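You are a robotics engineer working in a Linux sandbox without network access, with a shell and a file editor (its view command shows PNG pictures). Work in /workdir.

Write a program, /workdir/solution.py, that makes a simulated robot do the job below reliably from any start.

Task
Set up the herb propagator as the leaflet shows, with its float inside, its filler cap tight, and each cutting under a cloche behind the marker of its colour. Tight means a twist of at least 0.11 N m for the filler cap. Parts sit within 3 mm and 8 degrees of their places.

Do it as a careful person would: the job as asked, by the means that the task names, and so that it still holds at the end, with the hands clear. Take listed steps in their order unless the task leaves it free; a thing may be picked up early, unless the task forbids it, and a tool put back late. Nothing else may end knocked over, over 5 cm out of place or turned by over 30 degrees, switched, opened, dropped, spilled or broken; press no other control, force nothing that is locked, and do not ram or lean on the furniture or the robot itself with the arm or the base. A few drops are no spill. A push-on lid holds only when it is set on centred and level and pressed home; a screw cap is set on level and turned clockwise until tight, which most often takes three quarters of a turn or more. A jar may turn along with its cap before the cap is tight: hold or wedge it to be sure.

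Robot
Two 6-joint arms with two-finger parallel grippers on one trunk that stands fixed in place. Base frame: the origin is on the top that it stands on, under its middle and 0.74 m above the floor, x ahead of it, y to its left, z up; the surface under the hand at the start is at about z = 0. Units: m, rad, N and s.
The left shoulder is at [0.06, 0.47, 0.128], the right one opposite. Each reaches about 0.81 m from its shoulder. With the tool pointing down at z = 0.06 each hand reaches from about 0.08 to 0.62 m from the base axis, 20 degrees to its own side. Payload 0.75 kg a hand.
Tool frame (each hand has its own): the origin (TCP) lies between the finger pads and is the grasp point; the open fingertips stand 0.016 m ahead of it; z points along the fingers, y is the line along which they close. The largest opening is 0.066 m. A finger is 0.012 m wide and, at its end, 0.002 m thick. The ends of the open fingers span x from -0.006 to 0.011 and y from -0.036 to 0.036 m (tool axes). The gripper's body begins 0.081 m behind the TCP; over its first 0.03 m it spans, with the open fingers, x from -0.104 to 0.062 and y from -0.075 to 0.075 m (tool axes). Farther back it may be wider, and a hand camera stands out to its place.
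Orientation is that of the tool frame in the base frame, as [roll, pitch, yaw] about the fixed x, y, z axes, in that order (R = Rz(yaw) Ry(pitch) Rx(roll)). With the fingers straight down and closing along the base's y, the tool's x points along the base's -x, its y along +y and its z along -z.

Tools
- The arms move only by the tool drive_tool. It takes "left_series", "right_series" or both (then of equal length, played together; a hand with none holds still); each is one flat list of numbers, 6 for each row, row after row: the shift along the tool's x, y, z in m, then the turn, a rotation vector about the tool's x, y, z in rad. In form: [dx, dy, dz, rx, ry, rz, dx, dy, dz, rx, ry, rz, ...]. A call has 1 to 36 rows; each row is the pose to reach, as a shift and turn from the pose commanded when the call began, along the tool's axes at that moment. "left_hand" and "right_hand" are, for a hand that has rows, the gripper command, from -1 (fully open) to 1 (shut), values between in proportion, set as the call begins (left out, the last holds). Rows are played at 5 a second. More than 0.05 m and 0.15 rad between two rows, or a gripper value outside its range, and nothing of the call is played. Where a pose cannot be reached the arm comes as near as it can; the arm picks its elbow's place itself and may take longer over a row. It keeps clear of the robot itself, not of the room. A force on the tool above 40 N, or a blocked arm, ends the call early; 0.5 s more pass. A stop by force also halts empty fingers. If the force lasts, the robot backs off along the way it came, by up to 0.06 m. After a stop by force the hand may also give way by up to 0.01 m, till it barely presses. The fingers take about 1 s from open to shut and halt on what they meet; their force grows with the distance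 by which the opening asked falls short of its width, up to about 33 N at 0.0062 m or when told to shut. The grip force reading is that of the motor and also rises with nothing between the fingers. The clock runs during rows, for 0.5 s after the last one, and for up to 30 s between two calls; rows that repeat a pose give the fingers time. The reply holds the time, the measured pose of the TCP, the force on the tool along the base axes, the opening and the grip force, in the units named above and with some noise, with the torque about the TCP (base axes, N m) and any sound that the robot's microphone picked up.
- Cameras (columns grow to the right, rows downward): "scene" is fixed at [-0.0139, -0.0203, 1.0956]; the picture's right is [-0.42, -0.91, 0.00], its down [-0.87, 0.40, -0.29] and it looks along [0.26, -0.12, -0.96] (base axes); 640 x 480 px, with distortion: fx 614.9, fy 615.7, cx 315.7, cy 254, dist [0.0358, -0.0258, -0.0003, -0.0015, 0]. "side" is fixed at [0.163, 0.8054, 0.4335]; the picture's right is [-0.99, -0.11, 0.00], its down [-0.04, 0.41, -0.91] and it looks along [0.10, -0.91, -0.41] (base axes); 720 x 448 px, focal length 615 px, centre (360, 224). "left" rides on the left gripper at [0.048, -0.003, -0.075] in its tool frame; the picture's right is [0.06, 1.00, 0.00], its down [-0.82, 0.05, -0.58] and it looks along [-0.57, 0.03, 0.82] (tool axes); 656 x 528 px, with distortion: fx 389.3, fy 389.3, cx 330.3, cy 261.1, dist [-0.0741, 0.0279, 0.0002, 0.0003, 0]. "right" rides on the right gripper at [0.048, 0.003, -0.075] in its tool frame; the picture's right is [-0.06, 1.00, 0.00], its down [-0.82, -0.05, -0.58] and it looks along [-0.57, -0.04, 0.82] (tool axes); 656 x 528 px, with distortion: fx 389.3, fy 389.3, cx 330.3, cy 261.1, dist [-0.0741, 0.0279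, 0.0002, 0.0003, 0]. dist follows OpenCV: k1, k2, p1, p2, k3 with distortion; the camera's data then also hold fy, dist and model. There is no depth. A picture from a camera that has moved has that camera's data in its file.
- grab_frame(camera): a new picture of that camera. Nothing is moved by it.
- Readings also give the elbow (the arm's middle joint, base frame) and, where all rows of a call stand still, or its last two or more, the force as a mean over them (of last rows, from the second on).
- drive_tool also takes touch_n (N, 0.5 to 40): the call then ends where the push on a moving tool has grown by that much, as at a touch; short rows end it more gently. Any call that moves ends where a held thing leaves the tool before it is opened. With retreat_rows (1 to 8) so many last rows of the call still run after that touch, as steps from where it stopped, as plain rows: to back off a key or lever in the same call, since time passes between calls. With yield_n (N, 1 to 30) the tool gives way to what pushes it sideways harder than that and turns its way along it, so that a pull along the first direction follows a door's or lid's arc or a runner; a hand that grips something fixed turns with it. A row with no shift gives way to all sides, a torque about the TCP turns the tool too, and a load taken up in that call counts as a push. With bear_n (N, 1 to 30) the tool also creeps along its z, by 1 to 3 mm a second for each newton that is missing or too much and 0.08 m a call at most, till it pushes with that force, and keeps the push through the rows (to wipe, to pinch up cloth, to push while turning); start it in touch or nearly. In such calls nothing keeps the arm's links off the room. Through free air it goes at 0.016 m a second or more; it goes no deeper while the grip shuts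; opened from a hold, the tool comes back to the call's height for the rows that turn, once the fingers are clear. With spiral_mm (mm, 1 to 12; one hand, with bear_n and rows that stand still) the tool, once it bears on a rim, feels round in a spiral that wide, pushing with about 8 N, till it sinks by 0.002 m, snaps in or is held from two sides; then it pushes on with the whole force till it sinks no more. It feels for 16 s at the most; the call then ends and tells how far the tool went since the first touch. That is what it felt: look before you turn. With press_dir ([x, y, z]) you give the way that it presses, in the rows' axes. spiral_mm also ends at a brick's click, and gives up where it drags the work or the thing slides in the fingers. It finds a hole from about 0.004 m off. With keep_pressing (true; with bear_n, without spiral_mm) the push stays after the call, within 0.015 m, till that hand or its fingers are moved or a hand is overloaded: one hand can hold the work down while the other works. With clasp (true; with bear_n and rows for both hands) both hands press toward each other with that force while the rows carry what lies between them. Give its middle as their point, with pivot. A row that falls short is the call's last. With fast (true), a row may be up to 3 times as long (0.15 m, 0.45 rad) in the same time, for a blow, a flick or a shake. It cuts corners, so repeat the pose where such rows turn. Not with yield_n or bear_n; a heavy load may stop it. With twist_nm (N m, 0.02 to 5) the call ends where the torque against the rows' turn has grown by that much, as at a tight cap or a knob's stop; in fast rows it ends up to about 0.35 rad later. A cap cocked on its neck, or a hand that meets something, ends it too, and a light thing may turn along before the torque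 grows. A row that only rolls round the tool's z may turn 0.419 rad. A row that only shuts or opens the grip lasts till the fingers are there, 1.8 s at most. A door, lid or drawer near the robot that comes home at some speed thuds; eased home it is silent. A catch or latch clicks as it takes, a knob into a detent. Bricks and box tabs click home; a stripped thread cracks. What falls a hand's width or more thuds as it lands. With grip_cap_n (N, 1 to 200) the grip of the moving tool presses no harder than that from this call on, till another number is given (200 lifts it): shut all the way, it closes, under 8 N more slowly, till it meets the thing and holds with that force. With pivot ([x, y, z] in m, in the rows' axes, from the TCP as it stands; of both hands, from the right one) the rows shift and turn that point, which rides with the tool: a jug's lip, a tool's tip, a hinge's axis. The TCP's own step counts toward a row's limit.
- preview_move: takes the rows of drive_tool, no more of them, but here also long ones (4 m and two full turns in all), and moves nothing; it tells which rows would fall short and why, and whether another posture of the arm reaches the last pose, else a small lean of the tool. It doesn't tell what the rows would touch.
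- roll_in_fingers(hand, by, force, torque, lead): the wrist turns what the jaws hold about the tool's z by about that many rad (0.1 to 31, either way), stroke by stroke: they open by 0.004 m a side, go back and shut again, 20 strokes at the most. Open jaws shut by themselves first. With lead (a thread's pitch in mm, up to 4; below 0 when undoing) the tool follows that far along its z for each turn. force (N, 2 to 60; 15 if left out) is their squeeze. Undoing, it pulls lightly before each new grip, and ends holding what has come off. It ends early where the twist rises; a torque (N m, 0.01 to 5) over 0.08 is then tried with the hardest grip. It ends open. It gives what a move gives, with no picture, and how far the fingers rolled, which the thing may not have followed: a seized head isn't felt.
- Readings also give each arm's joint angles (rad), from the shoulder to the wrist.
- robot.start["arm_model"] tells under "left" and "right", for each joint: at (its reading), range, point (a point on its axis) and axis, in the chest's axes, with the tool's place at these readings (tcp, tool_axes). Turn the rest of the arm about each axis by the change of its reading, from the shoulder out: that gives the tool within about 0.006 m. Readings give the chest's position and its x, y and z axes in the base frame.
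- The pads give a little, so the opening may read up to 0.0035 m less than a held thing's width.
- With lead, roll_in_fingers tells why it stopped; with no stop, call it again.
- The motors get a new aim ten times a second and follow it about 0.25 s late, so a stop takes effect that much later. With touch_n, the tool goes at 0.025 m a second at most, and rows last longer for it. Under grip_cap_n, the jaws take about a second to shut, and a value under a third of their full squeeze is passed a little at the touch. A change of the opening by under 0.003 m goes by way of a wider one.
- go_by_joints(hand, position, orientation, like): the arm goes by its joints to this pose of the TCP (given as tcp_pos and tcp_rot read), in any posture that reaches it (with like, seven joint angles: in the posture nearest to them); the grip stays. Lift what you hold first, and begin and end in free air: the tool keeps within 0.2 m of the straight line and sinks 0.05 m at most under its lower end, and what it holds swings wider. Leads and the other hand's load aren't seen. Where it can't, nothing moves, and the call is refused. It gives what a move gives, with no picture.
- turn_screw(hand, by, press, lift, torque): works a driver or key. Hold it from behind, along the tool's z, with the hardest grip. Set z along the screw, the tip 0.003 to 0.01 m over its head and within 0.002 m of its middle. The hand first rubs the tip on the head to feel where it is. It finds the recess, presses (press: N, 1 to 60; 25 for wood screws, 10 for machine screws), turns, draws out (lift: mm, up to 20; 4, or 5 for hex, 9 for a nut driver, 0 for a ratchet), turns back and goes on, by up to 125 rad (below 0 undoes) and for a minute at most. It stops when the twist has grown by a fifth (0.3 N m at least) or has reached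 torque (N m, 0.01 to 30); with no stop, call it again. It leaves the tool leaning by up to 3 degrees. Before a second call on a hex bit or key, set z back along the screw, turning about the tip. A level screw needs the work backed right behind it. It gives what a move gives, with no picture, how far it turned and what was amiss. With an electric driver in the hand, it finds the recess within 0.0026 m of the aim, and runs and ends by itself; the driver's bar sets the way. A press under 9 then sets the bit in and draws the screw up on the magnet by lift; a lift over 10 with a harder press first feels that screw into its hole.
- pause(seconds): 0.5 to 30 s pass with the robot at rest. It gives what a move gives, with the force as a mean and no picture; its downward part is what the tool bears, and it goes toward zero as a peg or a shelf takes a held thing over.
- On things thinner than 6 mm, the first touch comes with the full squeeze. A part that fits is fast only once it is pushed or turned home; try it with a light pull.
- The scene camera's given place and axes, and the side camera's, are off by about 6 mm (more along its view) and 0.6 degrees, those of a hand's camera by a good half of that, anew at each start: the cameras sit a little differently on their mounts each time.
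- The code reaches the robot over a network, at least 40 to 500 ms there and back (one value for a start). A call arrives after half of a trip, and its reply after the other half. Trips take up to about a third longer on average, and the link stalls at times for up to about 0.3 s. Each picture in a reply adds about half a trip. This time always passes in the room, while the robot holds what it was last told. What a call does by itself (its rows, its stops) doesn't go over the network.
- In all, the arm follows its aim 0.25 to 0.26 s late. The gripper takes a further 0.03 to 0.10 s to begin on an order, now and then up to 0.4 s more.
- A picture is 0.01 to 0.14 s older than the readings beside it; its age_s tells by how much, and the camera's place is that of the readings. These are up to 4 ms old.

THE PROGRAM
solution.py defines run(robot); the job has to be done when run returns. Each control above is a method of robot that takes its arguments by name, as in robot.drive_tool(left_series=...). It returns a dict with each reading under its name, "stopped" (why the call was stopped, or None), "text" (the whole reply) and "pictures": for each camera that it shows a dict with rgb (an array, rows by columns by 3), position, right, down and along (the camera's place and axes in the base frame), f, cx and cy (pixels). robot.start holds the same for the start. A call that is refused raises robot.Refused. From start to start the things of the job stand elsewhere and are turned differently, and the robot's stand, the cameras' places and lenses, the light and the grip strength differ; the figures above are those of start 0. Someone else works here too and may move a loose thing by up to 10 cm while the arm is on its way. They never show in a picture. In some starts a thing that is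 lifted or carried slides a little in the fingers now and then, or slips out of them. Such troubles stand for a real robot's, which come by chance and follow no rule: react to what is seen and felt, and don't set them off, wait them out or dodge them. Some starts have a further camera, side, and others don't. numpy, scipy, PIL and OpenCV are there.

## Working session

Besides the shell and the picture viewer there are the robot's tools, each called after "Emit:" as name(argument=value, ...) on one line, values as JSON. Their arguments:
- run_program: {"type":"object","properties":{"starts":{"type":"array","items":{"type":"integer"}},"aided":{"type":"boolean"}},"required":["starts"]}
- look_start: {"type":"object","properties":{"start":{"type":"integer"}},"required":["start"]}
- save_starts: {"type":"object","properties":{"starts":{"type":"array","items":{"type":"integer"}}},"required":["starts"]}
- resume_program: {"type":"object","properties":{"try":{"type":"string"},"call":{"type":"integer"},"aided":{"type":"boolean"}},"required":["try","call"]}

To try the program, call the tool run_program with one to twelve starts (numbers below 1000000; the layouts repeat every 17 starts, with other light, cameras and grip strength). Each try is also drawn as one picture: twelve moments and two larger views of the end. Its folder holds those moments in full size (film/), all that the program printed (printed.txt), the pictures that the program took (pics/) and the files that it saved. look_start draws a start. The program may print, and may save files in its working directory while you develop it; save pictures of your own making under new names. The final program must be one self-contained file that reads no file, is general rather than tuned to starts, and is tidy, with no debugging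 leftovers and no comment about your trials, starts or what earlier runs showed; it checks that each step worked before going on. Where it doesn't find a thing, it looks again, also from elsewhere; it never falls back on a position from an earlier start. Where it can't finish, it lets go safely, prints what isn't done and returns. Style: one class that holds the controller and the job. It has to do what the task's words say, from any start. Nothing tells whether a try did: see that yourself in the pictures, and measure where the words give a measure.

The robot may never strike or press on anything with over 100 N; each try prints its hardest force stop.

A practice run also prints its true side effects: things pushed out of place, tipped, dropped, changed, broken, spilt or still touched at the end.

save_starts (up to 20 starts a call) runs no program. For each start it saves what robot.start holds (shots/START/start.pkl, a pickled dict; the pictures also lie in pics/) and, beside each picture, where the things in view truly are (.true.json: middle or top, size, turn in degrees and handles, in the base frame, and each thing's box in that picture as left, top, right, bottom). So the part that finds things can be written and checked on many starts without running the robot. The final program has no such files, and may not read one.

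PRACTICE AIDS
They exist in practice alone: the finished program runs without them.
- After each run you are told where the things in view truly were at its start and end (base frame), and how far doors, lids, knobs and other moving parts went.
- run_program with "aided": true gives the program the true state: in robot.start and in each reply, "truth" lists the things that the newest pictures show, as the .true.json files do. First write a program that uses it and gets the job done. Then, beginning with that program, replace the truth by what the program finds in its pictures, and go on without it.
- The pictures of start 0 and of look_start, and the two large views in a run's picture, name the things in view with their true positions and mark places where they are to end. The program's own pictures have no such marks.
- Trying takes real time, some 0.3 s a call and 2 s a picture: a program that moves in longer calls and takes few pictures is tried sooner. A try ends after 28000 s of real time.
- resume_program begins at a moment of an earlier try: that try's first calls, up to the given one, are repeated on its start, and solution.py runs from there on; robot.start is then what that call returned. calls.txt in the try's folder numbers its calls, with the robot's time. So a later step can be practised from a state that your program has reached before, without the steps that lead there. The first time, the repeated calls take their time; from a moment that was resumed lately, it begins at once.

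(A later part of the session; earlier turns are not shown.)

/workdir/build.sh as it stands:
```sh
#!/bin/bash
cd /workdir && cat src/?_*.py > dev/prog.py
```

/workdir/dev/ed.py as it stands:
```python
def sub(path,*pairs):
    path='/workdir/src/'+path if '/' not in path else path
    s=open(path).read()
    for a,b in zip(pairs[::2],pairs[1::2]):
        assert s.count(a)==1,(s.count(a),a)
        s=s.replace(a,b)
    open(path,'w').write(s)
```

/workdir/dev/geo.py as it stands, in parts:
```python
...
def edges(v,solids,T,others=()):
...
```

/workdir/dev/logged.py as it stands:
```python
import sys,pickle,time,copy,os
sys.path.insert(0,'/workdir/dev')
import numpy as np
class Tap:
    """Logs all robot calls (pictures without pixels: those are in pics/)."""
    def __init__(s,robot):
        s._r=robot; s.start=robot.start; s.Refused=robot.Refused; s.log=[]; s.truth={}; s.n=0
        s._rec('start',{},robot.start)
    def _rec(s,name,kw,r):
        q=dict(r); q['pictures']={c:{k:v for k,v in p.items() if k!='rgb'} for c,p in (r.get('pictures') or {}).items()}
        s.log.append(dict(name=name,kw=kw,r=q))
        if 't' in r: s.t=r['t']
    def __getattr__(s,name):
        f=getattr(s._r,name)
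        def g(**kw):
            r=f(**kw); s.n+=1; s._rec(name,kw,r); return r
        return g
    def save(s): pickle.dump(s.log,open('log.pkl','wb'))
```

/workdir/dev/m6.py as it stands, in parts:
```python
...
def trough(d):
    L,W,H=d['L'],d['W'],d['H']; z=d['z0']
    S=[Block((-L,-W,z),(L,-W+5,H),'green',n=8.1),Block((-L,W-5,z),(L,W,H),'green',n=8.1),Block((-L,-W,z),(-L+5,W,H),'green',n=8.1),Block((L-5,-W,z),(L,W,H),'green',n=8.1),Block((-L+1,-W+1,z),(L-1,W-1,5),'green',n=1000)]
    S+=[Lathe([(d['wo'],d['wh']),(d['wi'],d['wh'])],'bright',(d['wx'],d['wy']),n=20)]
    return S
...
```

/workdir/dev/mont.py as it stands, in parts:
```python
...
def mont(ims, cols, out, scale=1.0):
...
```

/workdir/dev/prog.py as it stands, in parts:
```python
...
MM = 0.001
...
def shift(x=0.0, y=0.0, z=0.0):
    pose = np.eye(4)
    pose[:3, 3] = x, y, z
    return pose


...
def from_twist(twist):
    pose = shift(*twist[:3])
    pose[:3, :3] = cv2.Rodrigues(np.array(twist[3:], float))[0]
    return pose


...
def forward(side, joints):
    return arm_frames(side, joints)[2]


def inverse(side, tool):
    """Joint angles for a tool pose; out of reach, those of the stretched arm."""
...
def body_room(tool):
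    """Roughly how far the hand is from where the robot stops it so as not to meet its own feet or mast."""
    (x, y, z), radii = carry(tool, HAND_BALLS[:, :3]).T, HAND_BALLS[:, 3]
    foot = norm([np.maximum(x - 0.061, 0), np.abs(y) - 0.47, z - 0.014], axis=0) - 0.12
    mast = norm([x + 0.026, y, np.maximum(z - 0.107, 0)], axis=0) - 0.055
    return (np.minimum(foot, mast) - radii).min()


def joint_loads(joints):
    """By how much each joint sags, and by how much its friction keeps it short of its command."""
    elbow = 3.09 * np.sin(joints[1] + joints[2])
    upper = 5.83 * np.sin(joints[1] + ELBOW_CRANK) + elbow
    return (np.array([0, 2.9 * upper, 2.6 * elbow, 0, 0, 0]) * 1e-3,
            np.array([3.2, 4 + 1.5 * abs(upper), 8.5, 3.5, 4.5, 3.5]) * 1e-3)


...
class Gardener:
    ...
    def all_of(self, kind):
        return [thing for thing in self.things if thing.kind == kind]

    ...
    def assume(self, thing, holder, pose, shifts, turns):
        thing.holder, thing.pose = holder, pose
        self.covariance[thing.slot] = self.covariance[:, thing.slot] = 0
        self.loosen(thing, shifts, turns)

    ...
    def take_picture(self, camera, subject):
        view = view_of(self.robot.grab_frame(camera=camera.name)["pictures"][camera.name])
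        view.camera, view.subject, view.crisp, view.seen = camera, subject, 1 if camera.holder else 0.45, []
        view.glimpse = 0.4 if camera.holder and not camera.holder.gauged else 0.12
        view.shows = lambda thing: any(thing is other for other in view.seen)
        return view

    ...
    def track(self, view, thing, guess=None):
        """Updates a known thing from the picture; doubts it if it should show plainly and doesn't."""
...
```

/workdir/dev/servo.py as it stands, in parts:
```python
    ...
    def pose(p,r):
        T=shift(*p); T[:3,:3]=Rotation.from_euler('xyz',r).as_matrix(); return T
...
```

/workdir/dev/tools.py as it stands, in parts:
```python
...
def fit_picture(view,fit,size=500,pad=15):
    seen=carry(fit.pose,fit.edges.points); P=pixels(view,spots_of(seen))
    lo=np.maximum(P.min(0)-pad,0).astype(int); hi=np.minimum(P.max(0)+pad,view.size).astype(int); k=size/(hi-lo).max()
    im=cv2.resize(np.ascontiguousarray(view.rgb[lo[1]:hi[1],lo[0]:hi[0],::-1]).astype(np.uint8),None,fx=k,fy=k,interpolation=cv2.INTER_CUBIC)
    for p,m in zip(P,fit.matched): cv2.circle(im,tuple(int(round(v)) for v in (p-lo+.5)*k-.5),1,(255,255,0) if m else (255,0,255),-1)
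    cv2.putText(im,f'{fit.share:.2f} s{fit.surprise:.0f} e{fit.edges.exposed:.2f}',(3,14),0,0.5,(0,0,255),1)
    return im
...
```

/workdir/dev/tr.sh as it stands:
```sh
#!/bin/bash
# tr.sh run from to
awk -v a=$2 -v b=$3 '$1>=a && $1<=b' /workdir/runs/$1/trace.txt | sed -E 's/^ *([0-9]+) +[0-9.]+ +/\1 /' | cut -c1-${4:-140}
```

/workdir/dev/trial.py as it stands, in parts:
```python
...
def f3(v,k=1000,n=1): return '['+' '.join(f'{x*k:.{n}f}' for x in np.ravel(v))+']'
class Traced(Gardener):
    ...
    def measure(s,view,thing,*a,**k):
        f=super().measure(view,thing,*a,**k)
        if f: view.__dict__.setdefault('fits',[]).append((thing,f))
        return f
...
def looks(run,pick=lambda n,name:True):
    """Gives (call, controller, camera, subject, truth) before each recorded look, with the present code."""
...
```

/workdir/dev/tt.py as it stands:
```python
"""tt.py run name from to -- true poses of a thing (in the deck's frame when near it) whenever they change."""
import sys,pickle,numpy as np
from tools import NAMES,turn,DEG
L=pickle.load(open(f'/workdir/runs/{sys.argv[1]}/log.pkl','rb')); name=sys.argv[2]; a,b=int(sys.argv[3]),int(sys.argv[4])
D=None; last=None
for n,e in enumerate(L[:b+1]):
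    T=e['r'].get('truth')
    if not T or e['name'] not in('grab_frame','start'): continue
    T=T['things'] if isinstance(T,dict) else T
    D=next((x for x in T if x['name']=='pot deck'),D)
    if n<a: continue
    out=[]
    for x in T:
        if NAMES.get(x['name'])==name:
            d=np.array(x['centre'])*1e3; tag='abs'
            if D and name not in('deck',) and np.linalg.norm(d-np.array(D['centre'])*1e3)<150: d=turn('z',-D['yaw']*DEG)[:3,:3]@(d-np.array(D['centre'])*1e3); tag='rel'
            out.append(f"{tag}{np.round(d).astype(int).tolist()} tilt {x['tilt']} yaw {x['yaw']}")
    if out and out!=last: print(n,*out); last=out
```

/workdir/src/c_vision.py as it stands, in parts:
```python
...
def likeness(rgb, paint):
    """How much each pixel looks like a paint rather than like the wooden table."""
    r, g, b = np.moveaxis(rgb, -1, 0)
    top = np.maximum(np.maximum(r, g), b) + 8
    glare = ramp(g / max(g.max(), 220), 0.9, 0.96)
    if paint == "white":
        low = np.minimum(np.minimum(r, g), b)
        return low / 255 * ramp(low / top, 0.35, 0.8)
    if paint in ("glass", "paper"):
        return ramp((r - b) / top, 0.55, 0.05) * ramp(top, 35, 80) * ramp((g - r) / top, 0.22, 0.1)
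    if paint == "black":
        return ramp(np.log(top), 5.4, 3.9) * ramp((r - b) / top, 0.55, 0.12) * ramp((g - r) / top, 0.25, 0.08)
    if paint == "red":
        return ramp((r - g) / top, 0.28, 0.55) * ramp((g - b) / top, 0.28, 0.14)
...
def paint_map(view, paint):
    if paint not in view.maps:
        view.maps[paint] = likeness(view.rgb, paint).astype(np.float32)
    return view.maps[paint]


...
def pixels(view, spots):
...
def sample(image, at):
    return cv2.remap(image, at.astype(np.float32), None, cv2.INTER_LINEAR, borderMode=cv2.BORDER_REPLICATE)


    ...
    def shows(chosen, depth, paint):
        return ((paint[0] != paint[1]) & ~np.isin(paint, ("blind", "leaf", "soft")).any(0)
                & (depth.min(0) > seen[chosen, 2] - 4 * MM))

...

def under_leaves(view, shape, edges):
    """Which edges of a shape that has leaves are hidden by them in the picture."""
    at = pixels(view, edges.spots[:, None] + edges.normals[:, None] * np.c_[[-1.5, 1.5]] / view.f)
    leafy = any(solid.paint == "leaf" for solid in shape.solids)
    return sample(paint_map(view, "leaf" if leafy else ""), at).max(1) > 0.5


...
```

View /workdir/tmp/m.png

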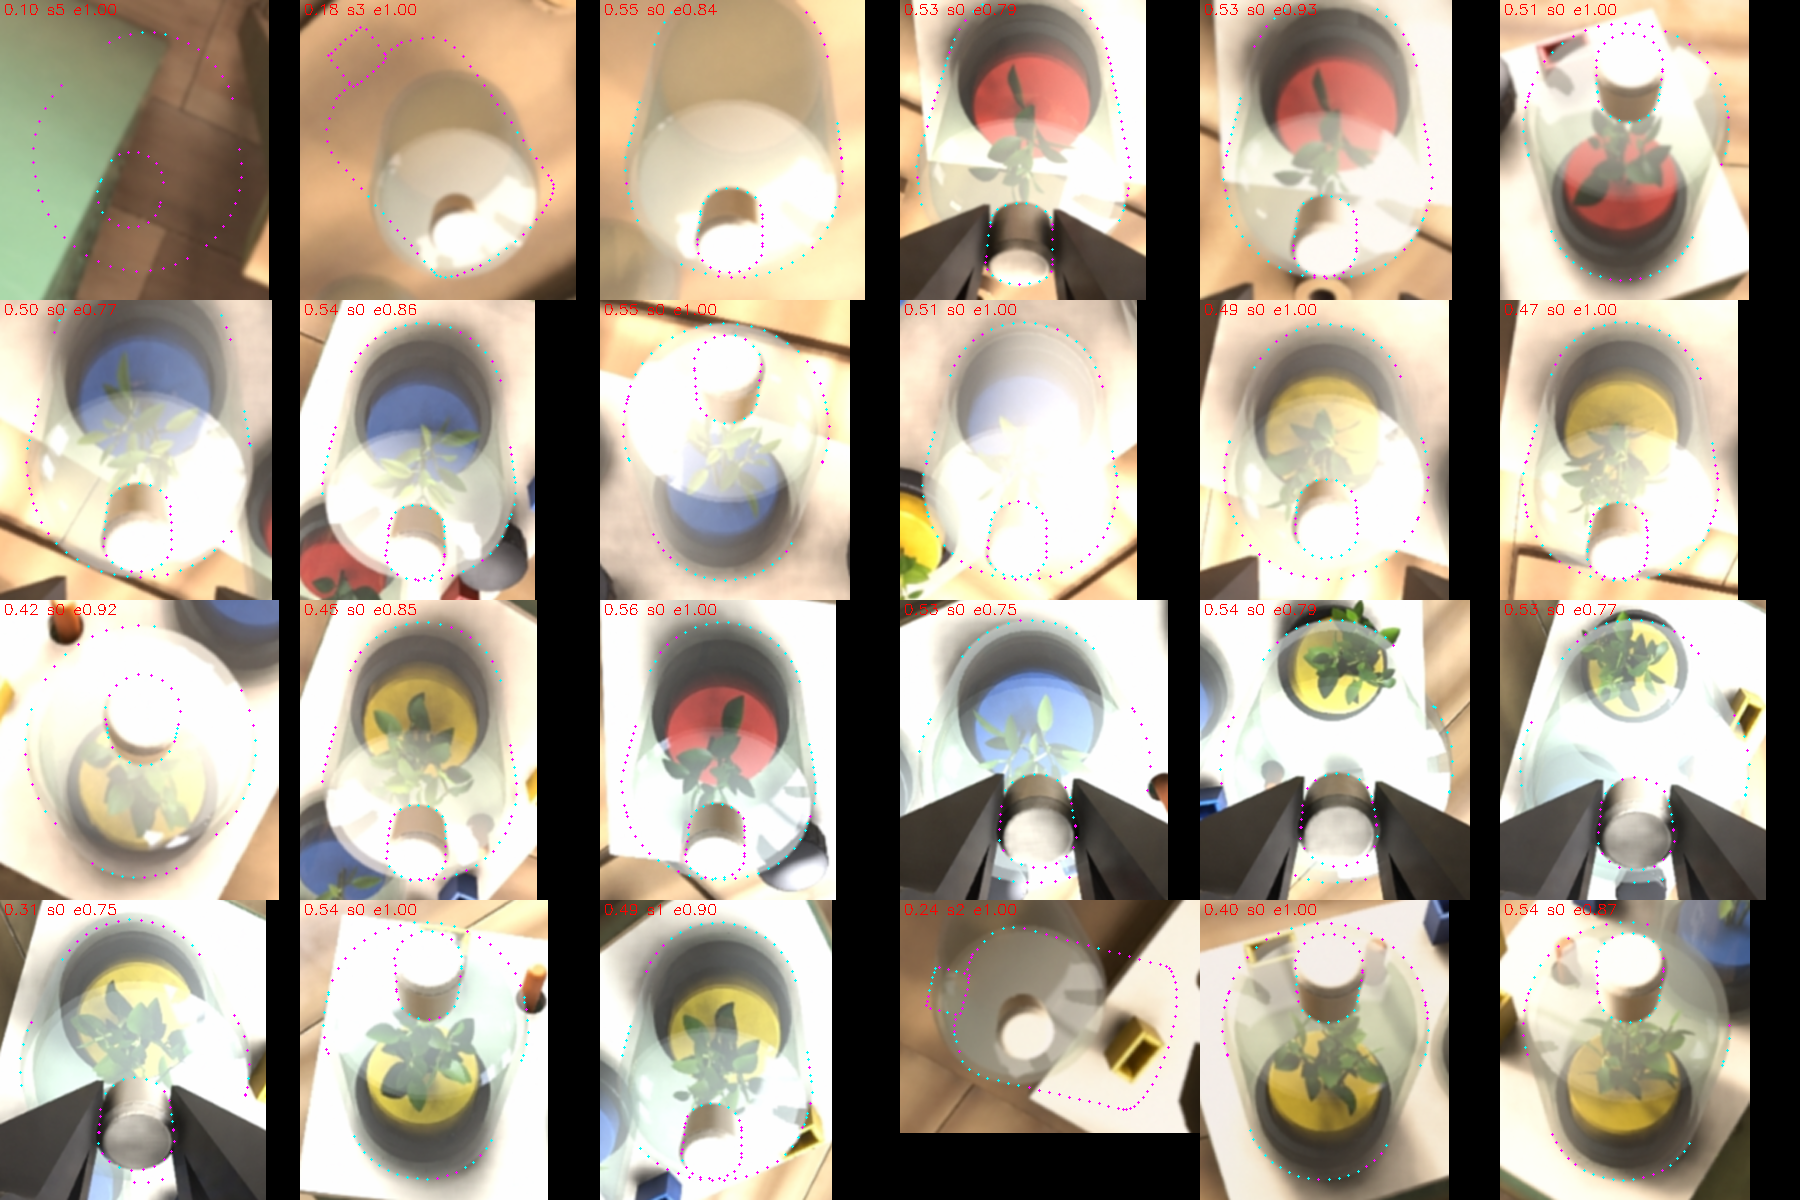

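```bash
cd /workdir/dev && python - <<'EOF'
from ed import sub
sub('c_vision.py','''def under_leaves(view, shape, edges):
    """Which edges of a shape that has leaves are hidden by them in the picture."""
    at = pixels(view, edges.spots[:, None] + edges.normals[:, None] * np.c_[[-1.5, 1.5]] / view.f)
    leafy = any(solid.paint == "leaf" for solid in shape.solids)
    return sample(paint_map(view, "leaf" if leafy else ""), at).max(1) > 0.5
''','''def veiled(view, shape, edges):
    """Which edges of a shape are hidden in the picture by the glare on its glass or by its own leaves."""
    at = pixels(view, edges.spots[:, None] + edges.normals[:, None] * np.c_[[-1.5, 1.5]] / view.f)
    paints = {solid.paint for solid in shape.solids}
    if "glass" in paints:
        return sample(paint_map(view, "glare"), at).min(1) > 0.9
    return sample(paint_map(view, "leaf" if "leaf" in paints else ""), at).max(1) > 0.5
''','under_leaves(view, shape, edges)','veiled(view, shape, edges)',
'''    if paint == "white":''','''    if paint == "glare":
        return glare
    if paint == "white":''')
EOF
../build.sh; cat > t_clo.py <<'EOF'
from trial import *
import multiprocessing as mp
runs=[os.path.basename(d) for a in sys.argv[1:] for d in sorted(glob.glob(f'/workdir/runs/{a}*')) if os.path.exists(d+'/looks.pkl')]
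def one(run):
    R=[];W=[]
    for n,g,cam,sub,T in looks(run,lambda n,name:name=='cloche' or 'cutting' in name):
        if not sub.found or (run=='026_start108' and n>660) or not g.trough.installed: continue
        v=g.take_picture(cam,sub)
        if sub.kind=='cloche':
            f=g.measure(v,sub)
            if f: R.append(f.share)
        elif sub.holder is g.deck:
            c=g.all_of('cloche')[0]; g.assume(c,g.deck,shift(*sub.pose[:2,3],0),1.5*MM,.04); v.subject=c; v.fits=[]
            g.track(v,c)
            if v.fits: W.append((round(float(v.fits[0][1].share),2),v.shows(c)))
    return run+' %.2f %.2f %.2f'%tuple(np.percentile(R,[0,20,50]))+f' ghost max {max(w[0] for w in W)} shown {sum(w[1] for w in W)}/{len(W)}'
with mp.Pool(2) as p:
    for x in p.imap(one,runs): print(x,flush=True)
EOF
time python t_clo.py 025 026
```

```text
025_start32 0.56 0.76 0.82 ghost max 0.44 shown 1/6
025_start44 0.57 0.70 0.76 ghost max 0.28 shown 0/6
025_start5 0.37 0.59 0.66 ghost max 0.32 shown 0/12
025_start56 0.50 0.65 0.72 ghost max 0.22 shown 0/6
025_start64 0.63 0.71 0.75 ghost max 0.31 shown 0/6
025_start65 0.68 0.75 0.78 ghost max 0.27 shown 0/6
025_start67 0.51 0.71 0.77 ghost max 0.26 shown 0/6
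025_start80 0.51 0.66 0.74 ghost max 0.2 shown 0/6
026_start103 0.71 0.78 0.82 ghost max 0.2 shown 0/6
026_start104 0.66 0.73 0.75 ghost max 0.22 shown 0/6
026_start106 0.42 0.64 0.72 ghost max 0.29 shown 0/6
026_start108 0.17 0.58 0.62 ghost max 0.24 shown 0/6
026_start111 0.59 0.73 0.77 ghost max 0.25 shown 0/6
026_start113 0.56 0.68 0.76 ghost max 0.28 shown 0/6
026_start116 0.34 0.62 0.72 ghost max 0.18 shown 0/8
026_start118 0.69 0.75 0.81 ghost max 0.39 shown 0/6
real	1m50.049s
user	3m30.176s
sys	0m2.960s
```

```bash
cd /workdir/dev && ./tr.sh 026_start106 815 1050 3000 | grep -E "look|PLAN|TROUBLE|VERIFY|SURVEY|advance" | sed -E 's/red marker:/m/g; s/(( m[^ ]*){2})( m[^ ]*)+/\1 ../' | cut -c1-150 | head -64;  python tt.py 026_start106 "red marker" 815 1050 | cut -c1-150 | tr '\n' ';'
```

```text
817 look#178 right  deck:0.91/s0/e0.26 yellow marker:0.88/s1/e0.83 yellow marker:0.23/s1/e1.00X yellow marker:0.28/s6/e0.88X yellow marker:0.51/s6/e0.
823 look#179 right  deck:0.99/s0/e0.23 yellow marker:0.95/s1/e0.65 chg[0.1 -0.0 -0.0] tilt0.8 ERR[0.6 1.3 -0.8]-0
830 advance left 0.3
831 look#180 right  deck:0.96/s1/e0.15 yellow marker:1.00/s0/e0.53 chg[0.0 -0.0 0.0] tilt0.7 ERR[1.3 1.2 -1.3]-0
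834 look#181 right  deck:0.93/s0/e0.25 yellow marker:0.96/s0/e0.59 chg[-0.4 0.4 -0.3] tilt1.3 ERR[-0.1 0.6 -1.6]1
836 look#182 right  deck:0.94/s1/e0.22 yellow marker:0.94/s0/e0.57 chg[-0.0 -0.0 -0.2] tilt1.4 ERR[-0.1 0.5 -1.8]1
836 VERIFY yellow marker True [75.1 -39.7 -1.6] rot [1.2 0.3 -0.4]
840 look#183 right  deck:0.96/s1/e0.31 cloche:0.53/s0/e1.00 cloche:0.41/s6/e0.92X cloche:0.32/s1/e0.90X cloche:0.33/s6/e0.98X cloche:0.36/s1/e0.95X cl
842 look#184 right  deck:0.99/s0/e0.16 cloche:0.53/s0/e0.92 cloche:0.12/s0/e0.99X cloche:0.23/s1/e0.91X cloche:0.21/s0/e0.95X cloche:0.34/s1/e0.95X cl
844 look#185 right  deck:0.92/s4/e0.38 cloche:0.67/s0/e0.99 chg[-0.3 -0.1 0.0] tilt0.3 ERR[0.1 -0.1 -0.4]0
845 look#186 right  deck:0.93/s4/e0.38 chg[-0.0 -0.2 0.0] tilt1.1 ERR[0.0 -0.2 -0.9]1
845 VERIFY red marker False [-74.7 -40.1 -0.6] rot [0.9 0.3 -0.1]
845 TROUBLE Setback: the red marker doesn't show in its place.
850 look#187 left  deck:0.80/s1/e0.20
852 look#188 left  deck:0.57/s1/e0.42X deck:0.72/s0/e0.33 m1.00/s1/e0.59 chg[0.5 -0.5 -2.1] tilt0.6 ERR[-0.1 0.1 -0.7]1
852 PLAN red marker left (1, -20, 1) 0.5 seat [335 26 93]
855 look#189 left  deck:0.71/s3/e0.39 m1.00/s1/e0.60 chg[0.1 -0.2 -0.0] tilt0.7 ERR[0.1 -0.1 -0.7]1
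857 look#190 left  deck:0.71/s2/e0.35 m0.97/s0/e0.64 chg[-0.1 -0.1 -0.1] tilt0.7 ERR[-0.0 -0.2 -0.8]1
863 advance left -1.0
866 look#191 left  deck:0.63/s3/e0.27X m0.84/s3/e0.85 m0.54/s1/e0.70 .. chg[-0.1 -1.0 0.7] tilt1.5 ERR[0.1 -0.2 -1.3]-0
869 look#192 left  deck:0.61/s1/e0.25X m0.91/s1/e0.99 chg[-0.0 -0.3 0.1] tilt0.4 ERR[0.5 -0.5 -0.4]-1
875 look#193 left  deck:0.71/s1/e0.28 m0.87/s0/e0.81 m0.54/s1/e0.64 .. chg[0.0 -0.1 0.0] tilt0.3 ERR[0.9 -1.1 -0.4]-1
886 advance left 1.1
887 look#194 left  deck:0.69/s3/e0.27X m0.84/s0/e0.62 m0.41/s1/e0.80X .. chg[-0.1 -0.7 -0.8] tilt1.4 ERR[0.2 -1.7 -1.5]0
890 look#195 left  deck:0.73/s0/e0.38 m0.97/s0/e0.62 chg[-0.3 -0.7 0.3] tilt1.1 ERR[-0.1 -1.4 -1.2]1
892 look#196 left  deck:0.71/s0/e0.38 m0.95/s0/e0.62 chg[0.0 0.0 -0.1] tilt1.0 ERR[-0.0 -1.4 -1.2]1
894 look#197 left  deck:0.81/s1/e0.23 m0.93/s1/e0.62 chg[0.0 0.1 -0.0] tilt0.9 ERR[-0.0 -1.2 -1.3]1
896 look#198 left  deck:0.73/s1/e0.18 m0.95/s1/e0.65 chg[0.1 0.1 0.1] tilt0.9 ERR[0.1 -1.2 -1.1]1
896 VERIFY red marker False [-75.4 -37.3 -0.8] rot [-0.9 -0.5 -0.6]
896 TROUBLE Setback: the red marker doesn't sit right.
898 PLAN red marker left (1, -20, 1) 0.5 seat [336 25 93]
901 look#199 left  deck:0.73/s1/e0.38 m0.97/s0/e0.62 chg[-0.1 -0.1 0.0] tilt0.9 ERR[0.0 -1.3 -1.1]1
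907 look#200 left  deck:0.72/s2/e0.35 m0.97/s0/e0.62 chg[-0.1 -0.0 0.1] tilt0.9 ERR[-0.0 -1.3 -1.1]1
912 advance left -3.9
915 look#201 left  deck:0.67/s1/e0.28X m0.97/s1/e0.99 chg[0.3 -0.6 0.2] tilt1.5 ERR[0.6 -0.6 -0.6]0
918 look#202 left  deck:0.71/s0/e0.30 m0.88/s0/e0.99 m0.62/s1/e0.70 .. chg[0.0 -0.1 -0.0] tilt0.3 ERR[0.2 -1.6 -0.8]-1
924 look#203 left  deck:0.70/s2/e0.28X m0.99/s0/e0.78 chg[-0.0 -0.0 -0.1] tilt0.3 ERR[0.0 -0.6 -1.0]-1
932 advance left 16.8
933 look#204 left  deck:0.67/s2/e0.27X m0.99/s0/e0.74 chg[-0.1 -0.0 -0.2] tilt0.2 ERR[-0.1 -1.7 -1.3]-2
933 TROUBLE Setback: the red marker doesn't go into its place.
936 PLAN red marker left HELD 1.8 seat [339 28 139]
939 look#205 left  deck:0.65/s0/e0.26X m0.99/s0/e1.00 chg[0.1 -0.4 -0.2] tilt0.6 ERR[0.7 -1.2 -1.6]-1
941 look#206 left  deck:0.69/s0/e0.29X m0.93/s0/e0.76 chg[0.0 0.1 -0.0] tilt0.2 ERR[0.4 -1.3 -0.8]-1
947 advance left 0.3
948 look#207 left  deck:0.66/s2/e0.28X m0.95/s0/e0.62 chg[0.0 -0.1 0.0] tilt1.2 ERR[0.8 -1.5 -1.5]-2
951 look#208 left  deck:0.72/s2/e0.39 m0.93/s1/e0.60 chg[0.4 0.5 -0.2] tilt4.3 ERR[0.2 -1.0 -1.7]-2
953 look#209 left  deck:0.44/s2/e0.24X m0.98/s1/e0.61 chg[-0.2 0.7 0.7] tilt4.5 ERR[0.0 -0.4 -1.0]-2
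953 VERIFY red marker True [-74.4 -37.1 -0.6] rot [4.3 -0.3 0.1]
958 look#210 right  deck:0.78/s7/e0.23 cloche:0.51/s1/e0.91 cloche:0.29/s1/e0.75X cloche:0.31/s1/e0.81X cloche:0.24/s1/e0.79X cloche:0.25/s2/e0.77X cl
960 look#211 right  deck:0.88/s2/e0.22 cloche:0.49/s0/e1.00 cloche:0.17/s3/e0.99X cloche:0.28/s2/e1.00X cloche:0.30/s2/e1.00X cloche:0.29/s2/e1.00X cl
962 look#212 right  deck:0.49/s2/e0.38X deck:0.75/s1/e0.34 cloche:0.65/s0/e0.98 chg[-0.0 -0.9 0.1] tilt0.3 ERR[0.2 0.4 -0.2]0
963 look#213 right  deck:0.60/s1/e0.36X deck:0.69/s0/e0.35X chg[0.0 -0.0 -0.0] tilt4.6 ERR[-0.1 -2.6 -0.8]-1
963 VERIFY red marker False [-74.4 -37.5 -0.5] rot [4.4 -0.3 0.1]
963 TROUBLE Setback: the red marker doesn't show in its place.
968 look#214 left  deck:0.91/s1/e0.29
970 look#215 scene  deck:0.93/s1/e0.64
972 look#216 left  deck:0.58/s1/e0.36X deck:0.67/s0/e0.36X m0.73/s1/e0.58 m0.68/s5/e1.00 .. chg[-0.0 -2.0 -3.5] tilt4.9 ERR[0.4 -0.7 -0.1]-1
972 PLAN red marker left (1, -50, 1) 3.2 seat [335 27 94]
975 look#217 left  deck:0.82/s1/e0.30 m1.00/s0/e0.59 chg[0.2 0.2 -0.2] tilt4.3 ERR[0.6 -0.6 -0.4]-2
978 look#218 left  deck:0.96/s1/e0.25 m0.98/s1/e0.64 chg[-0.1 0.1 0.1] tilt3.9 ERR[0.5 -0.5 -0.3]-2
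983 advance left -0.5
986 look#219 left  deck:1.00/s1/e0.12 m0.92/s1/e1.00 chg[-0.1 -0.0 0.1] tilt4.7 ERR[0.4 -0.9 -0.4]-0
989 look#220 left  m0.86/s0/e1.00 m0.52/s1/e1.00 .. chg[-0.0 -0.0 -0.0] tilt0.4 ERR[1.1 -0.6 -0.2]-1
995 look#221 left  deck:1.00/s0/e0.15 m0.92/s0/e0.78 chg[-0.0 0.1 -0.0] tilt0.3 ERR[0.5 -0.1 0.3]0
817 rel[-75, -41, 22] tilt 0 yaw 175.0;831 rel[-75, -41, 22] tilt 0 yaw 176.0;866 rel[-75, -41, 49] tilt 2 yaw 175.0;869 rel[-74, -41, 53] tilt 1 yaw 175.0;875 rel[-76, -41, 45] tilt 1 yaw 175.0;887 rel[-76, -40, 22] tilt 1 yaw 175.0;890 rel[-76, -41, 22] tilt 0 yaw 175.0;915 rel[-75, -38, 49] tilt 1 yaw 175.0;918 rel[-76, -43, 53] tilt 1 yaw 176.0;924 rel[-76, -41, 45] tilt 1 yaw 176.0;933 rel[-78, -44, 38] tilt 2 yaw 176.0;939 rel[-76, -43, 55] tilt 2 yaw 176.0;941 rel[-74, -44, 43] tilt 1 yaw 176.0;948 rel[-74, -41, 22] tilt 3 yaw 176.0;951 rel[-75, -41, 22] tilt 6 yaw 176.0;986 rel[-75, -42, 48] tilt 5 yaw 175.0;989 rel[-74, -41, 52] tilt 1 yaw 175.0;995 rel[-75, -39, 40] tilt 0 yaw 175.0;1005 rel[-76, -39, 22] tilt 1 yaw 176.0;1008 rel[-76, -39, 22] tilt 0 yaw 176.0;1043 rel[-78, -39, 49] tilt 1 yaw 176.0;1046 rel[-76, -39, 53] tilt 0 yaw 175.0;
```

```bash
cd /workdir/dev && ./tr.sh 026_start113 55 190 3000 | grep -E "PLAN|TROUBLE|VERIFY|SURVEY" | cut -c1-110;  python tt.py 026_start113 "float" 5 190 | cut -c1-150 | tr '\n' ';'; python - <<'EOF'
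import pickle
L=pickle.load(open('/workdir/runs/026_start113/log.pkl','rb'))
for n in (63,67,85,127,140): print(n,L[n]['r']['text'][:420].replace('\n',' / '))
EOF
```

```text
61 PLAN float left (0, 20, 0) 0.5 seat [171 414 47]
63 TROUBLE Setback: the left arm would fall short.
65 PLAN float left (0, 20, 0) 1.0 seat [171 414 47]
67 TROUBLE Setback: the left arm would fall short.
69 PLAN float left (0, 20, 0) 2.0 seat [171 414 47]
71 TROUBLE Setback: the left arm would fall short.
73 PLAN float left (0, 40, 0) 2.2 seat [171 414 47]
76 TROUBLE Setback: the float isn't where it was.
82 PLAN float left (0, 20, 0) 2.6 seat [170 414 48]
85 TROUBLE Setback: the left arm would fall short.
87 PLAN float left (0, 40, 0) 2.6 seat [170 414 48]
89 TROUBLE Setback: the left arm would fall short.
91 PLAN float left (0, 10, 0) 3.5 seat [170 414 48]
93 TROUBLE Setback: the left arm would fall short.
95 PLAN float left (0, 30, 0) 3.7 seat [170 414 48]
97 TROUBLE Setback: the left arm would fall short.
99 PLAN float left (0, 40, 0) 4.0 seat [170 414 48]
118 TROUBLE Setback: the left arm's move was cut short (stopped in row 3 (left hand): the held thing left the 
125 PLAN float left (0, 20, 0) 4.0 seat [171 413 46]
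127 TROUBLE Setback: the left arm would fall short.
129 PLAN float left (0, 50, 0) 4.5 seat [171 413 46]
132 TROUBLE Setback: the float isn't where it was.
138 PLAN float left (0, 0, 0) 5.2 seat [172 413 47]
140 TROUBLE Setback: the left arm would fall short.
142 PLAN float left (0, 0, 0) 5.3 seat [172 413 47]
173 VERIFY float True [38.0 -29.8 5.8] rot [0.1 -0.2 -111.6]
175 PLAN deck left (0, 10, 0) 0.2 seat [351 340 40]
5 abs[173, 414, 48] tilt 0 yaw -86.0;123 abs[174, 413, 48] tilt 0 yaw -142.0;156 abs[176, 412, 75] tilt 7 yaw -142.0;159 abs[295, -2, 86] tilt 1 yaw 21.0;161 abs[295, 0, 72] tilt 1 yaw 21.0;168 abs[296, -1, 46] tilt 2 yaw 22.0;171 abs[295, 0, 46] tilt 0 yaw 22.0;63 left hand would fall short: row 1 (row 1: the arm would meet the robot's body; short by 0.013 m and 0.0 rad; another posture of the arm reaches the last pose)
67 left hand would fall short: row 1 (row 1: the arm would meet the robot's body; short by 0.009 m and 0.0 rad; another posture of the arm reaches the last pose)
85 left hand would fall short: row 1 (row 1: the arm would meet the robot's body; short by 0.019 m and 0.0 rad; another posture of the arm reaches the last pose)
127 left hand would fall short: row 1 (row 1: the arm would meet the robot's body; short by 0.021 m and 0.0 rad; another posture of the arm reaches the last pose)
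140 left hand would fall short: row 1 (row 1: the arm would meet the robot's body; short by 0.014 m and 0.0 rad; another posture of the arm reaches the last pose)
```

```bash
cd /workdir/dev && cat > t_prev.py <<'EOF'
"""body_room of the previewed poses."""
from trial import *
for d in sorted(glob.glob('/workdir/runs/02*_start*'))+sorted(glob.glob('/workdir/runs/03*_start*')):
    if not os.path.exists(d+'/log.pkl'): continue
    L=pickle.load(open(d+'/log.pkl','rb')); last=None
    for n,e in enumerate(L):
        if e['name']=='preview_move':
            side='left' if 'left_series' in e['kw'] else 'right'; s=1 if side=='left' else -1
            T=shift(*last[side+'_tcp_pos']); T[:3,:3]=Rotation.from_euler('xyz',last[side+'_tcp_rot']).as_matrix()
            j=inverse(s,T); O=forward(s,j-joint_loads(j)[0])
            P=O@from_twist(e['kw'][side+'_series'][:6]); br=body_room(P); short='fall short' in e['r']['text']
            if short or br<0.012: print(d[-12:],n,'SHORT' if short else 'ok   ','room %.0f'%(br*1e3),f3(P[:3,3],1e3,0),'x',f3(P[:3,0],1,2),'z',f3(P[:3,2],1,2),e['r']['text'].split('short by')[-1][:8] if short else '')
        elif 'left_tcp_pos' in e['r']: last=e['r']
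EOF
python t_prev.py; python - <<'EOF'
from trial import *
ims=[]
for n,g,cam,sub,T in looks('026_start106',lambda n,_:n in (890,939,953)):
    v=g.take_picture(cam,sub); f=g.measure(v,g.deck); ims.append(fit_picture(v,f,640,15))
for n,g,cam,sub,T in looks('026_start113',lambda n,_:n in (76,132)):
    v=g.take_picture(cam,sub); f=g.measure(v,sub); ims.append(fit_picture(v,f,480,60))
mont(ims,3,'/workdir/tmp/m.png',1)
EOF
```

```text
/020_start11 59 SHORT room 8 [173 404 87] x [-0.86 0.37 0.33] z [-0.34 0.06 -0.94]  0.009 m
/020_start11 63 SHORT room -3 [179 405 89] x [-0.86 -0.34 0.38] z [-0.32 -0.20 -0.92]  0.004 m
/020_start11 67 SHORT room -7 [165 403 83] x [-0.36 0.88 0.29] z [-0.18 0.24 -0.95]  0.017 m
/020_start11 71 SHORT room 3 [169 406 85] x [-0.86 0.38 0.34] z [-0.34 0.06 -0.94]  0.01 m 
/020_start11 75 SHORT room -5 [178 406 88] x [-0.86 -0.34 0.38] z [-0.32 -0.20 -0.92]  0.007 m
/020_start11 79 SHORT room -7 [164 403 83] x [-0.37 0.88 0.30] z [-0.18 0.25 -0.95]  0.017 m
/020_start11 83 ok    room -10 [185 412 87] x [-0.46 -0.58 0.67] z [-0.37 -0.56 -0.74] 
s/021_start0 305 ok    room 6 [216 -546 32] x [-0.03 0.80 0.61] z [0.02 0.61 -0.80] 
/021_start12 280 ok    room 12 [92 -321 53] x [-0.35 -0.87 0.34] z [-0.13 -0.31 -0.94] 
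/025_start44 296 ok    room -2 [66 -313 31] x [-0.97 -0.07 -0.23] z [0.23 -0.51 -0.83] 
/025_start67 290 ok    room 12 [101 -286 25] x [0.82 0.09 0.57] z [0.57 -0.19 -0.80] 
026_start113 63 SHORT room 9 [171 401 85] x [-0.75 0.59 0.31] z [-0.29 0.13 -0.95]  0.013 m
026_start113 67 SHORT room 1 [178 404 89] x [-0.93 -0.09 0.35] z [-0.34 -0.12 -0.93]  0.009 m
026_start113 71 SHORT room 4 [167 404 84] x [-0.75 0.58 0.31] z [-0.29 0.13 -0.95]  0.012 m
026_start113 75 ok    room -7 [189 414 89] x [-0.49 -0.58 0.65] z [-0.35 -0.56 -0.75] 
026_start113 85 SHORT room -17 [158 406 83] x [-0.16 0.94 0.29] z [-0.11 0.28 -0.95]  0.019 m
026_start113 89 SHORT room 0 [177 405 86] x [-0.75 -0.10 0.65] z [-0.63 -0.17 -0.76]  0.006 m
026_start113 93 SHORT room -5 [172 404 90] x [-0.97 -0.15 0.20] z [-0.19 -0.11 -0.98]  0.012 m
026_start113 97 SHORT room 7 [165 403 84] x [-0.71 0.52 0.48] z [-0.43 0.23 -0.87]  0.011 m
026_start113 101 ok    room -9 [186 413 90] x [-0.45 -0.59 0.66] z [-0.34 -0.57 -0.75] 
026_start113 127 SHORT room -12 [163 402 84] x [-0.16 0.95 0.28] z [-0.10 0.26 -0.96]  0.021 m
026_start113 131 ok    room 1 [179 403 83] x [-0.64 -0.08 0.76] z [-0.74 -0.19 -0.64] 
026_start113 140 SHORT room -8 [171 403 90] x [-0.97 -0.22 0.04] z [-0.03 -0.08 -1.00]  0.014 m
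026_start113 144 ok    room 1 [170 404 89] x [0.68 -0.73 0.05] z [-0.02 -0.08 -1.00] 
026_start113 216 ok    room 12 [237 413 27] x [-0.82 -0.54 0.17] z [-0.08 -0.19 -0.98] 
026_start118 288 ok    room 11 [100 -287 25] x [0.82 0.09 0.57] z [0.57 -0.18 -0.80] 
```

View /workdir/tmp/m.png

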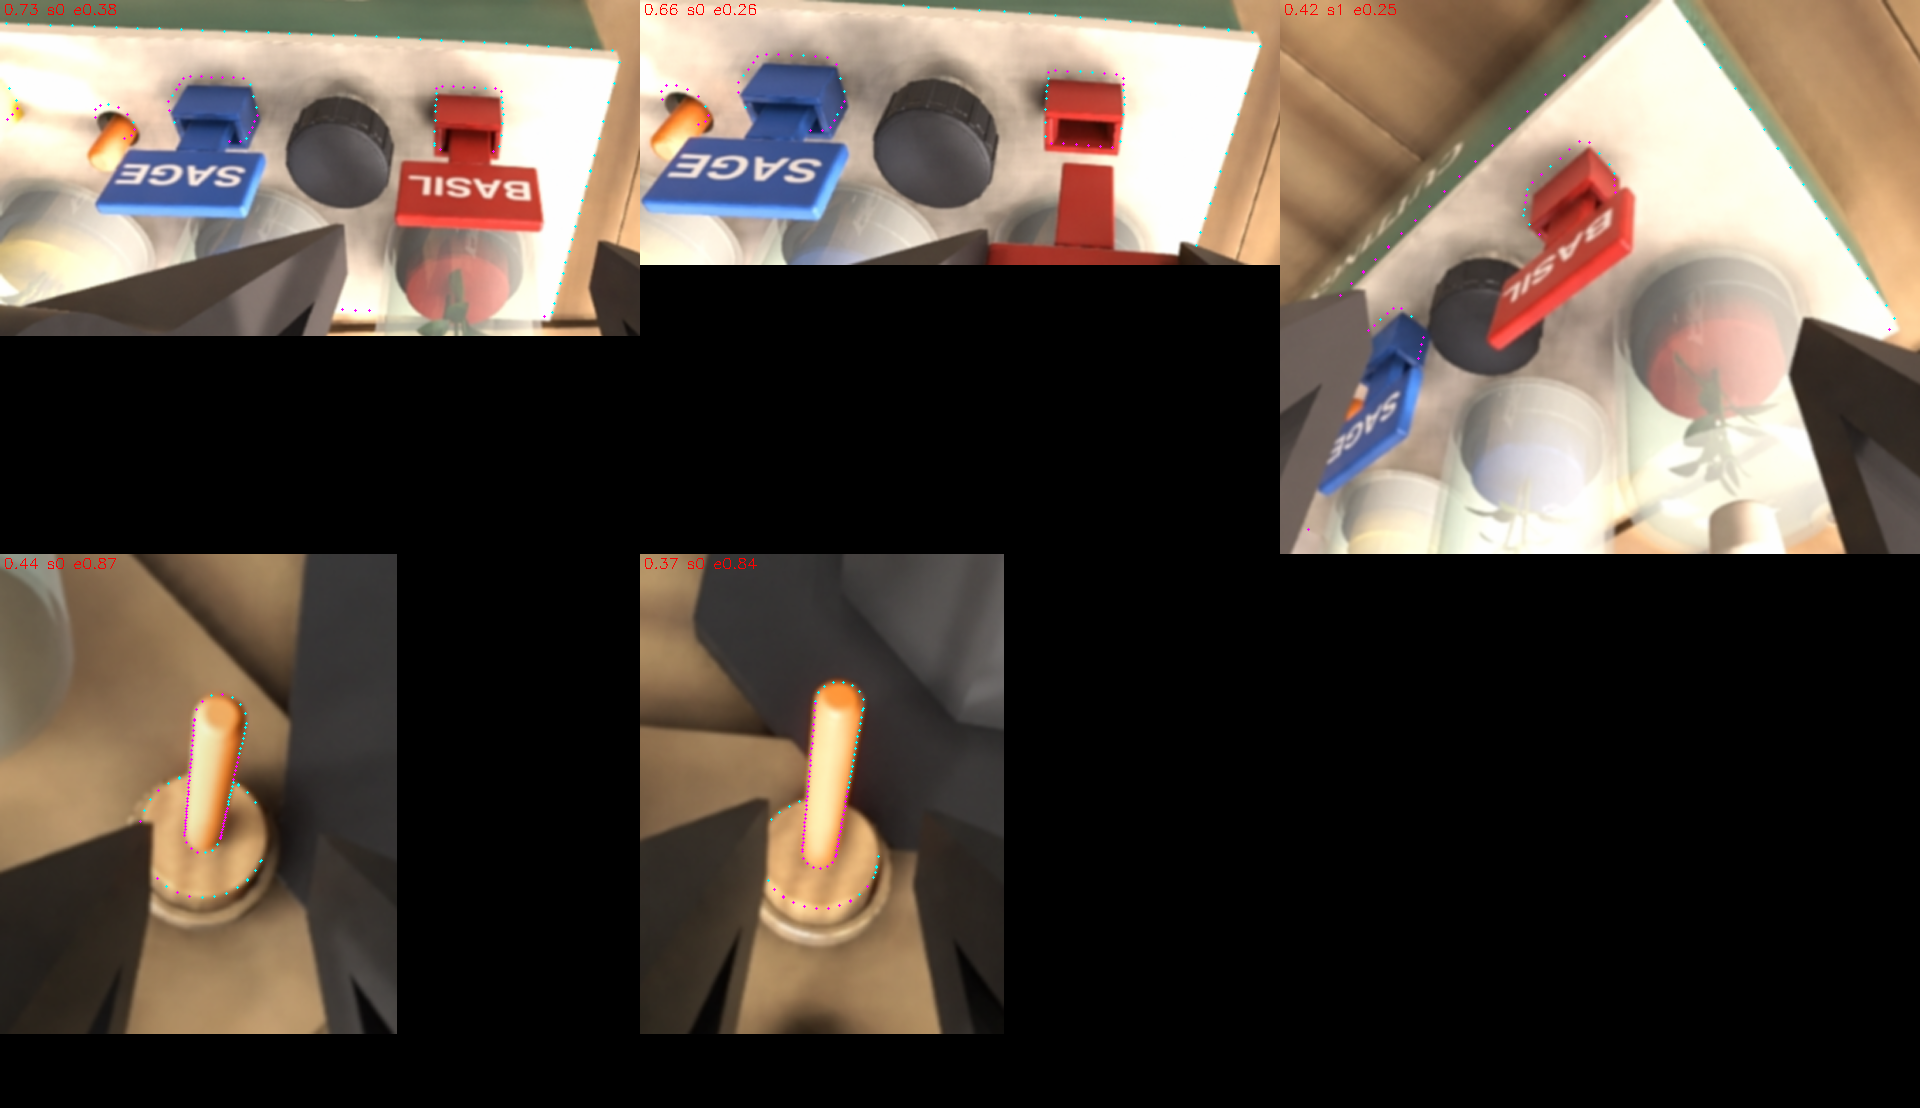

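```bash
cd /workdir/dev && cat t_body.py probe_body.py; ls ../runs | grep -v "^0\(10\|18\|21\|25\|26\)" | tr '\n' ' '; ls ../tmp/*.pkl | tr '\n' ' '
```

```text
from tools import *
import re
P=pickle.load(open('../runs/019_start1/probe.pkl','rb'))
S=[]
for side,tool,q,r in P:
    t=r['text']
    if 'every row' in t: S.append((side,tool,q,0,0))
    elif 'body' in t: S.append((side,tool,q,1 if 'no clear' in t else 2,float(re.search(r'short by ([\d.]+)',t).group(1))))
def plot(pts,lab,title,xr,yr):
    im=np.full((420,460,3),255,np.uint8)
    f=lambda x,y:(int((x-xr[0])/(xr[1]-xr[0])*460),int(420-(y-yr[0])/(yr[1]-yr[0])*420))
    for v in np.arange(-1,1,.1):
        cv2.line(im,f(v,-1),f(v,1),(200,200,200)); cv2.line(im,f(-1,v),f(1,v),(200,200,200)); cv2.putText(im,'%.1f'%v,(f(v,0)[0],415),0,.35,(0,0,0)); cv2.putText(im,'%.1f'%v,(0,f(0,v)[1]),0,.35,(0,0,0))
    for p,l in zip(pts,lab): cv2.circle(im,f(*p),2,[(0,160,0),(0,0,255),(255,0,0)][l],-1)
    cv2.putText(im,title,(30,15),0,.5,(0,0,0)); return im
if __name__=='__main__':
    ims=[]
    for z in (0,-.1,-.2):
        Q=np.array([carry(s[1],np.array([0,0,z]))*(1,s[0],1) for s in S]); lab=[s[3] for s in S]
        ims.append(plot(Q[:,[1,0]],lab,f'y,x at {z}',(-.2,.8),(-.3,.6)))
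    for z in (0,-.1,-.2):
        Q=np.array([carry(s[1],np.array([0,0,z]))*(1,s[0],1) for s in S]); k=np.array([s[1][1,3]*s[0]>.2 for s in S])
        ims.append(plot(np.c_[norm(Q[k,:2]-(.06,.47),axis=1),Q[k,2]],np.array(lab)[k],f'r,z at {z}',(0,.5),(0,.5)))
    mont(ims,3,'/workdir/tmp/m.png',1)
from trial import *
def probe(robot):
    g=Gardener(robot)
    for arm in g.arms: g.command_anew(arm,arm.home)
    arm=g.arms[0]; rng=np.random.default_rng(1); out=[]
    for centre,start,N,r0,r1 in (((.06,.47),(.3,.4,.25),1300,.09,.24),((0,0),(.22,.1,.25),500,.05,.2)):
        g.command_anew(arm,inverse(1,shift(*start)@turn('y',np.pi))); origin=forward(1,arm.command); n=0
        while n<N:
            a=rng.uniform(-1.6,.9) if centre[1] else rng.uniform(-.6,1.5); r=rng.uniform(r0,r1)
            tool=shift(centre[0]+r*np.cos(a),centre[1]+r*np.sin(a),rng.uniform(.015,.15))@turn('z',rng.uniform(0,6.28))@turn('y',np.pi+rng.uniform(-1,1))@turn('x',rng.normal()*.1)
            if joint_room(inverse(1,tool))<.06 or not -.03<body_room(tool)<.07: continue
            n+=1
            try: t=robot.preview_move(left_series=between(origin,tool).tolist())['text']
            except robot.Refused as e: t='REF '+str(e)
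            out.append((tool,t))
    pickle.dump(out,open('/workdir/tmp/body.pkl','wb'))
002_start1 003_start0 004_start0 004_start6 005_start0 006_start0 006_start5 006_start9 007_start0 009_start0 011_start1 012_start1 013_start1 014_start1 015_start1 016_start1 016_start4 016_start9 017_start1 019_start1 020_start11 020_start2 ../tmp/body.pkl ../tmp/cal.pkl ../tmp/deckposes.pkl ../tmp/ims0.pkl ../tmp/ims1.pkl ../tmp/ims10.pkl ../tmp/ims11.pkl ../tmp/ims12.pkl ../tmp/ims13.pkl ../tmp/ims15.pkl ../tmp/ims16.pkl ../tmp/ims2.pkl ../tmp/ims3.pkl ../tmp/ims5.pkl ../tmp/ims7.pkl ../tmp/ims8.pkl ../tmp/v004.pkl ../tmp/world0.pkl ../tmp/world1.pkl ../tmp/world10.pkl ../tmp/world11.pkl ../tmp/world12.pkl ../tmp/world13.pkl ../tmp/world15.pkl ../tmp/world16.pkl ../tmp/world2.pkl ../tmp/world3.pkl ../tmp/world5.pkl ../tmp/world7.pkl ../tmp/world8.pkl 
```

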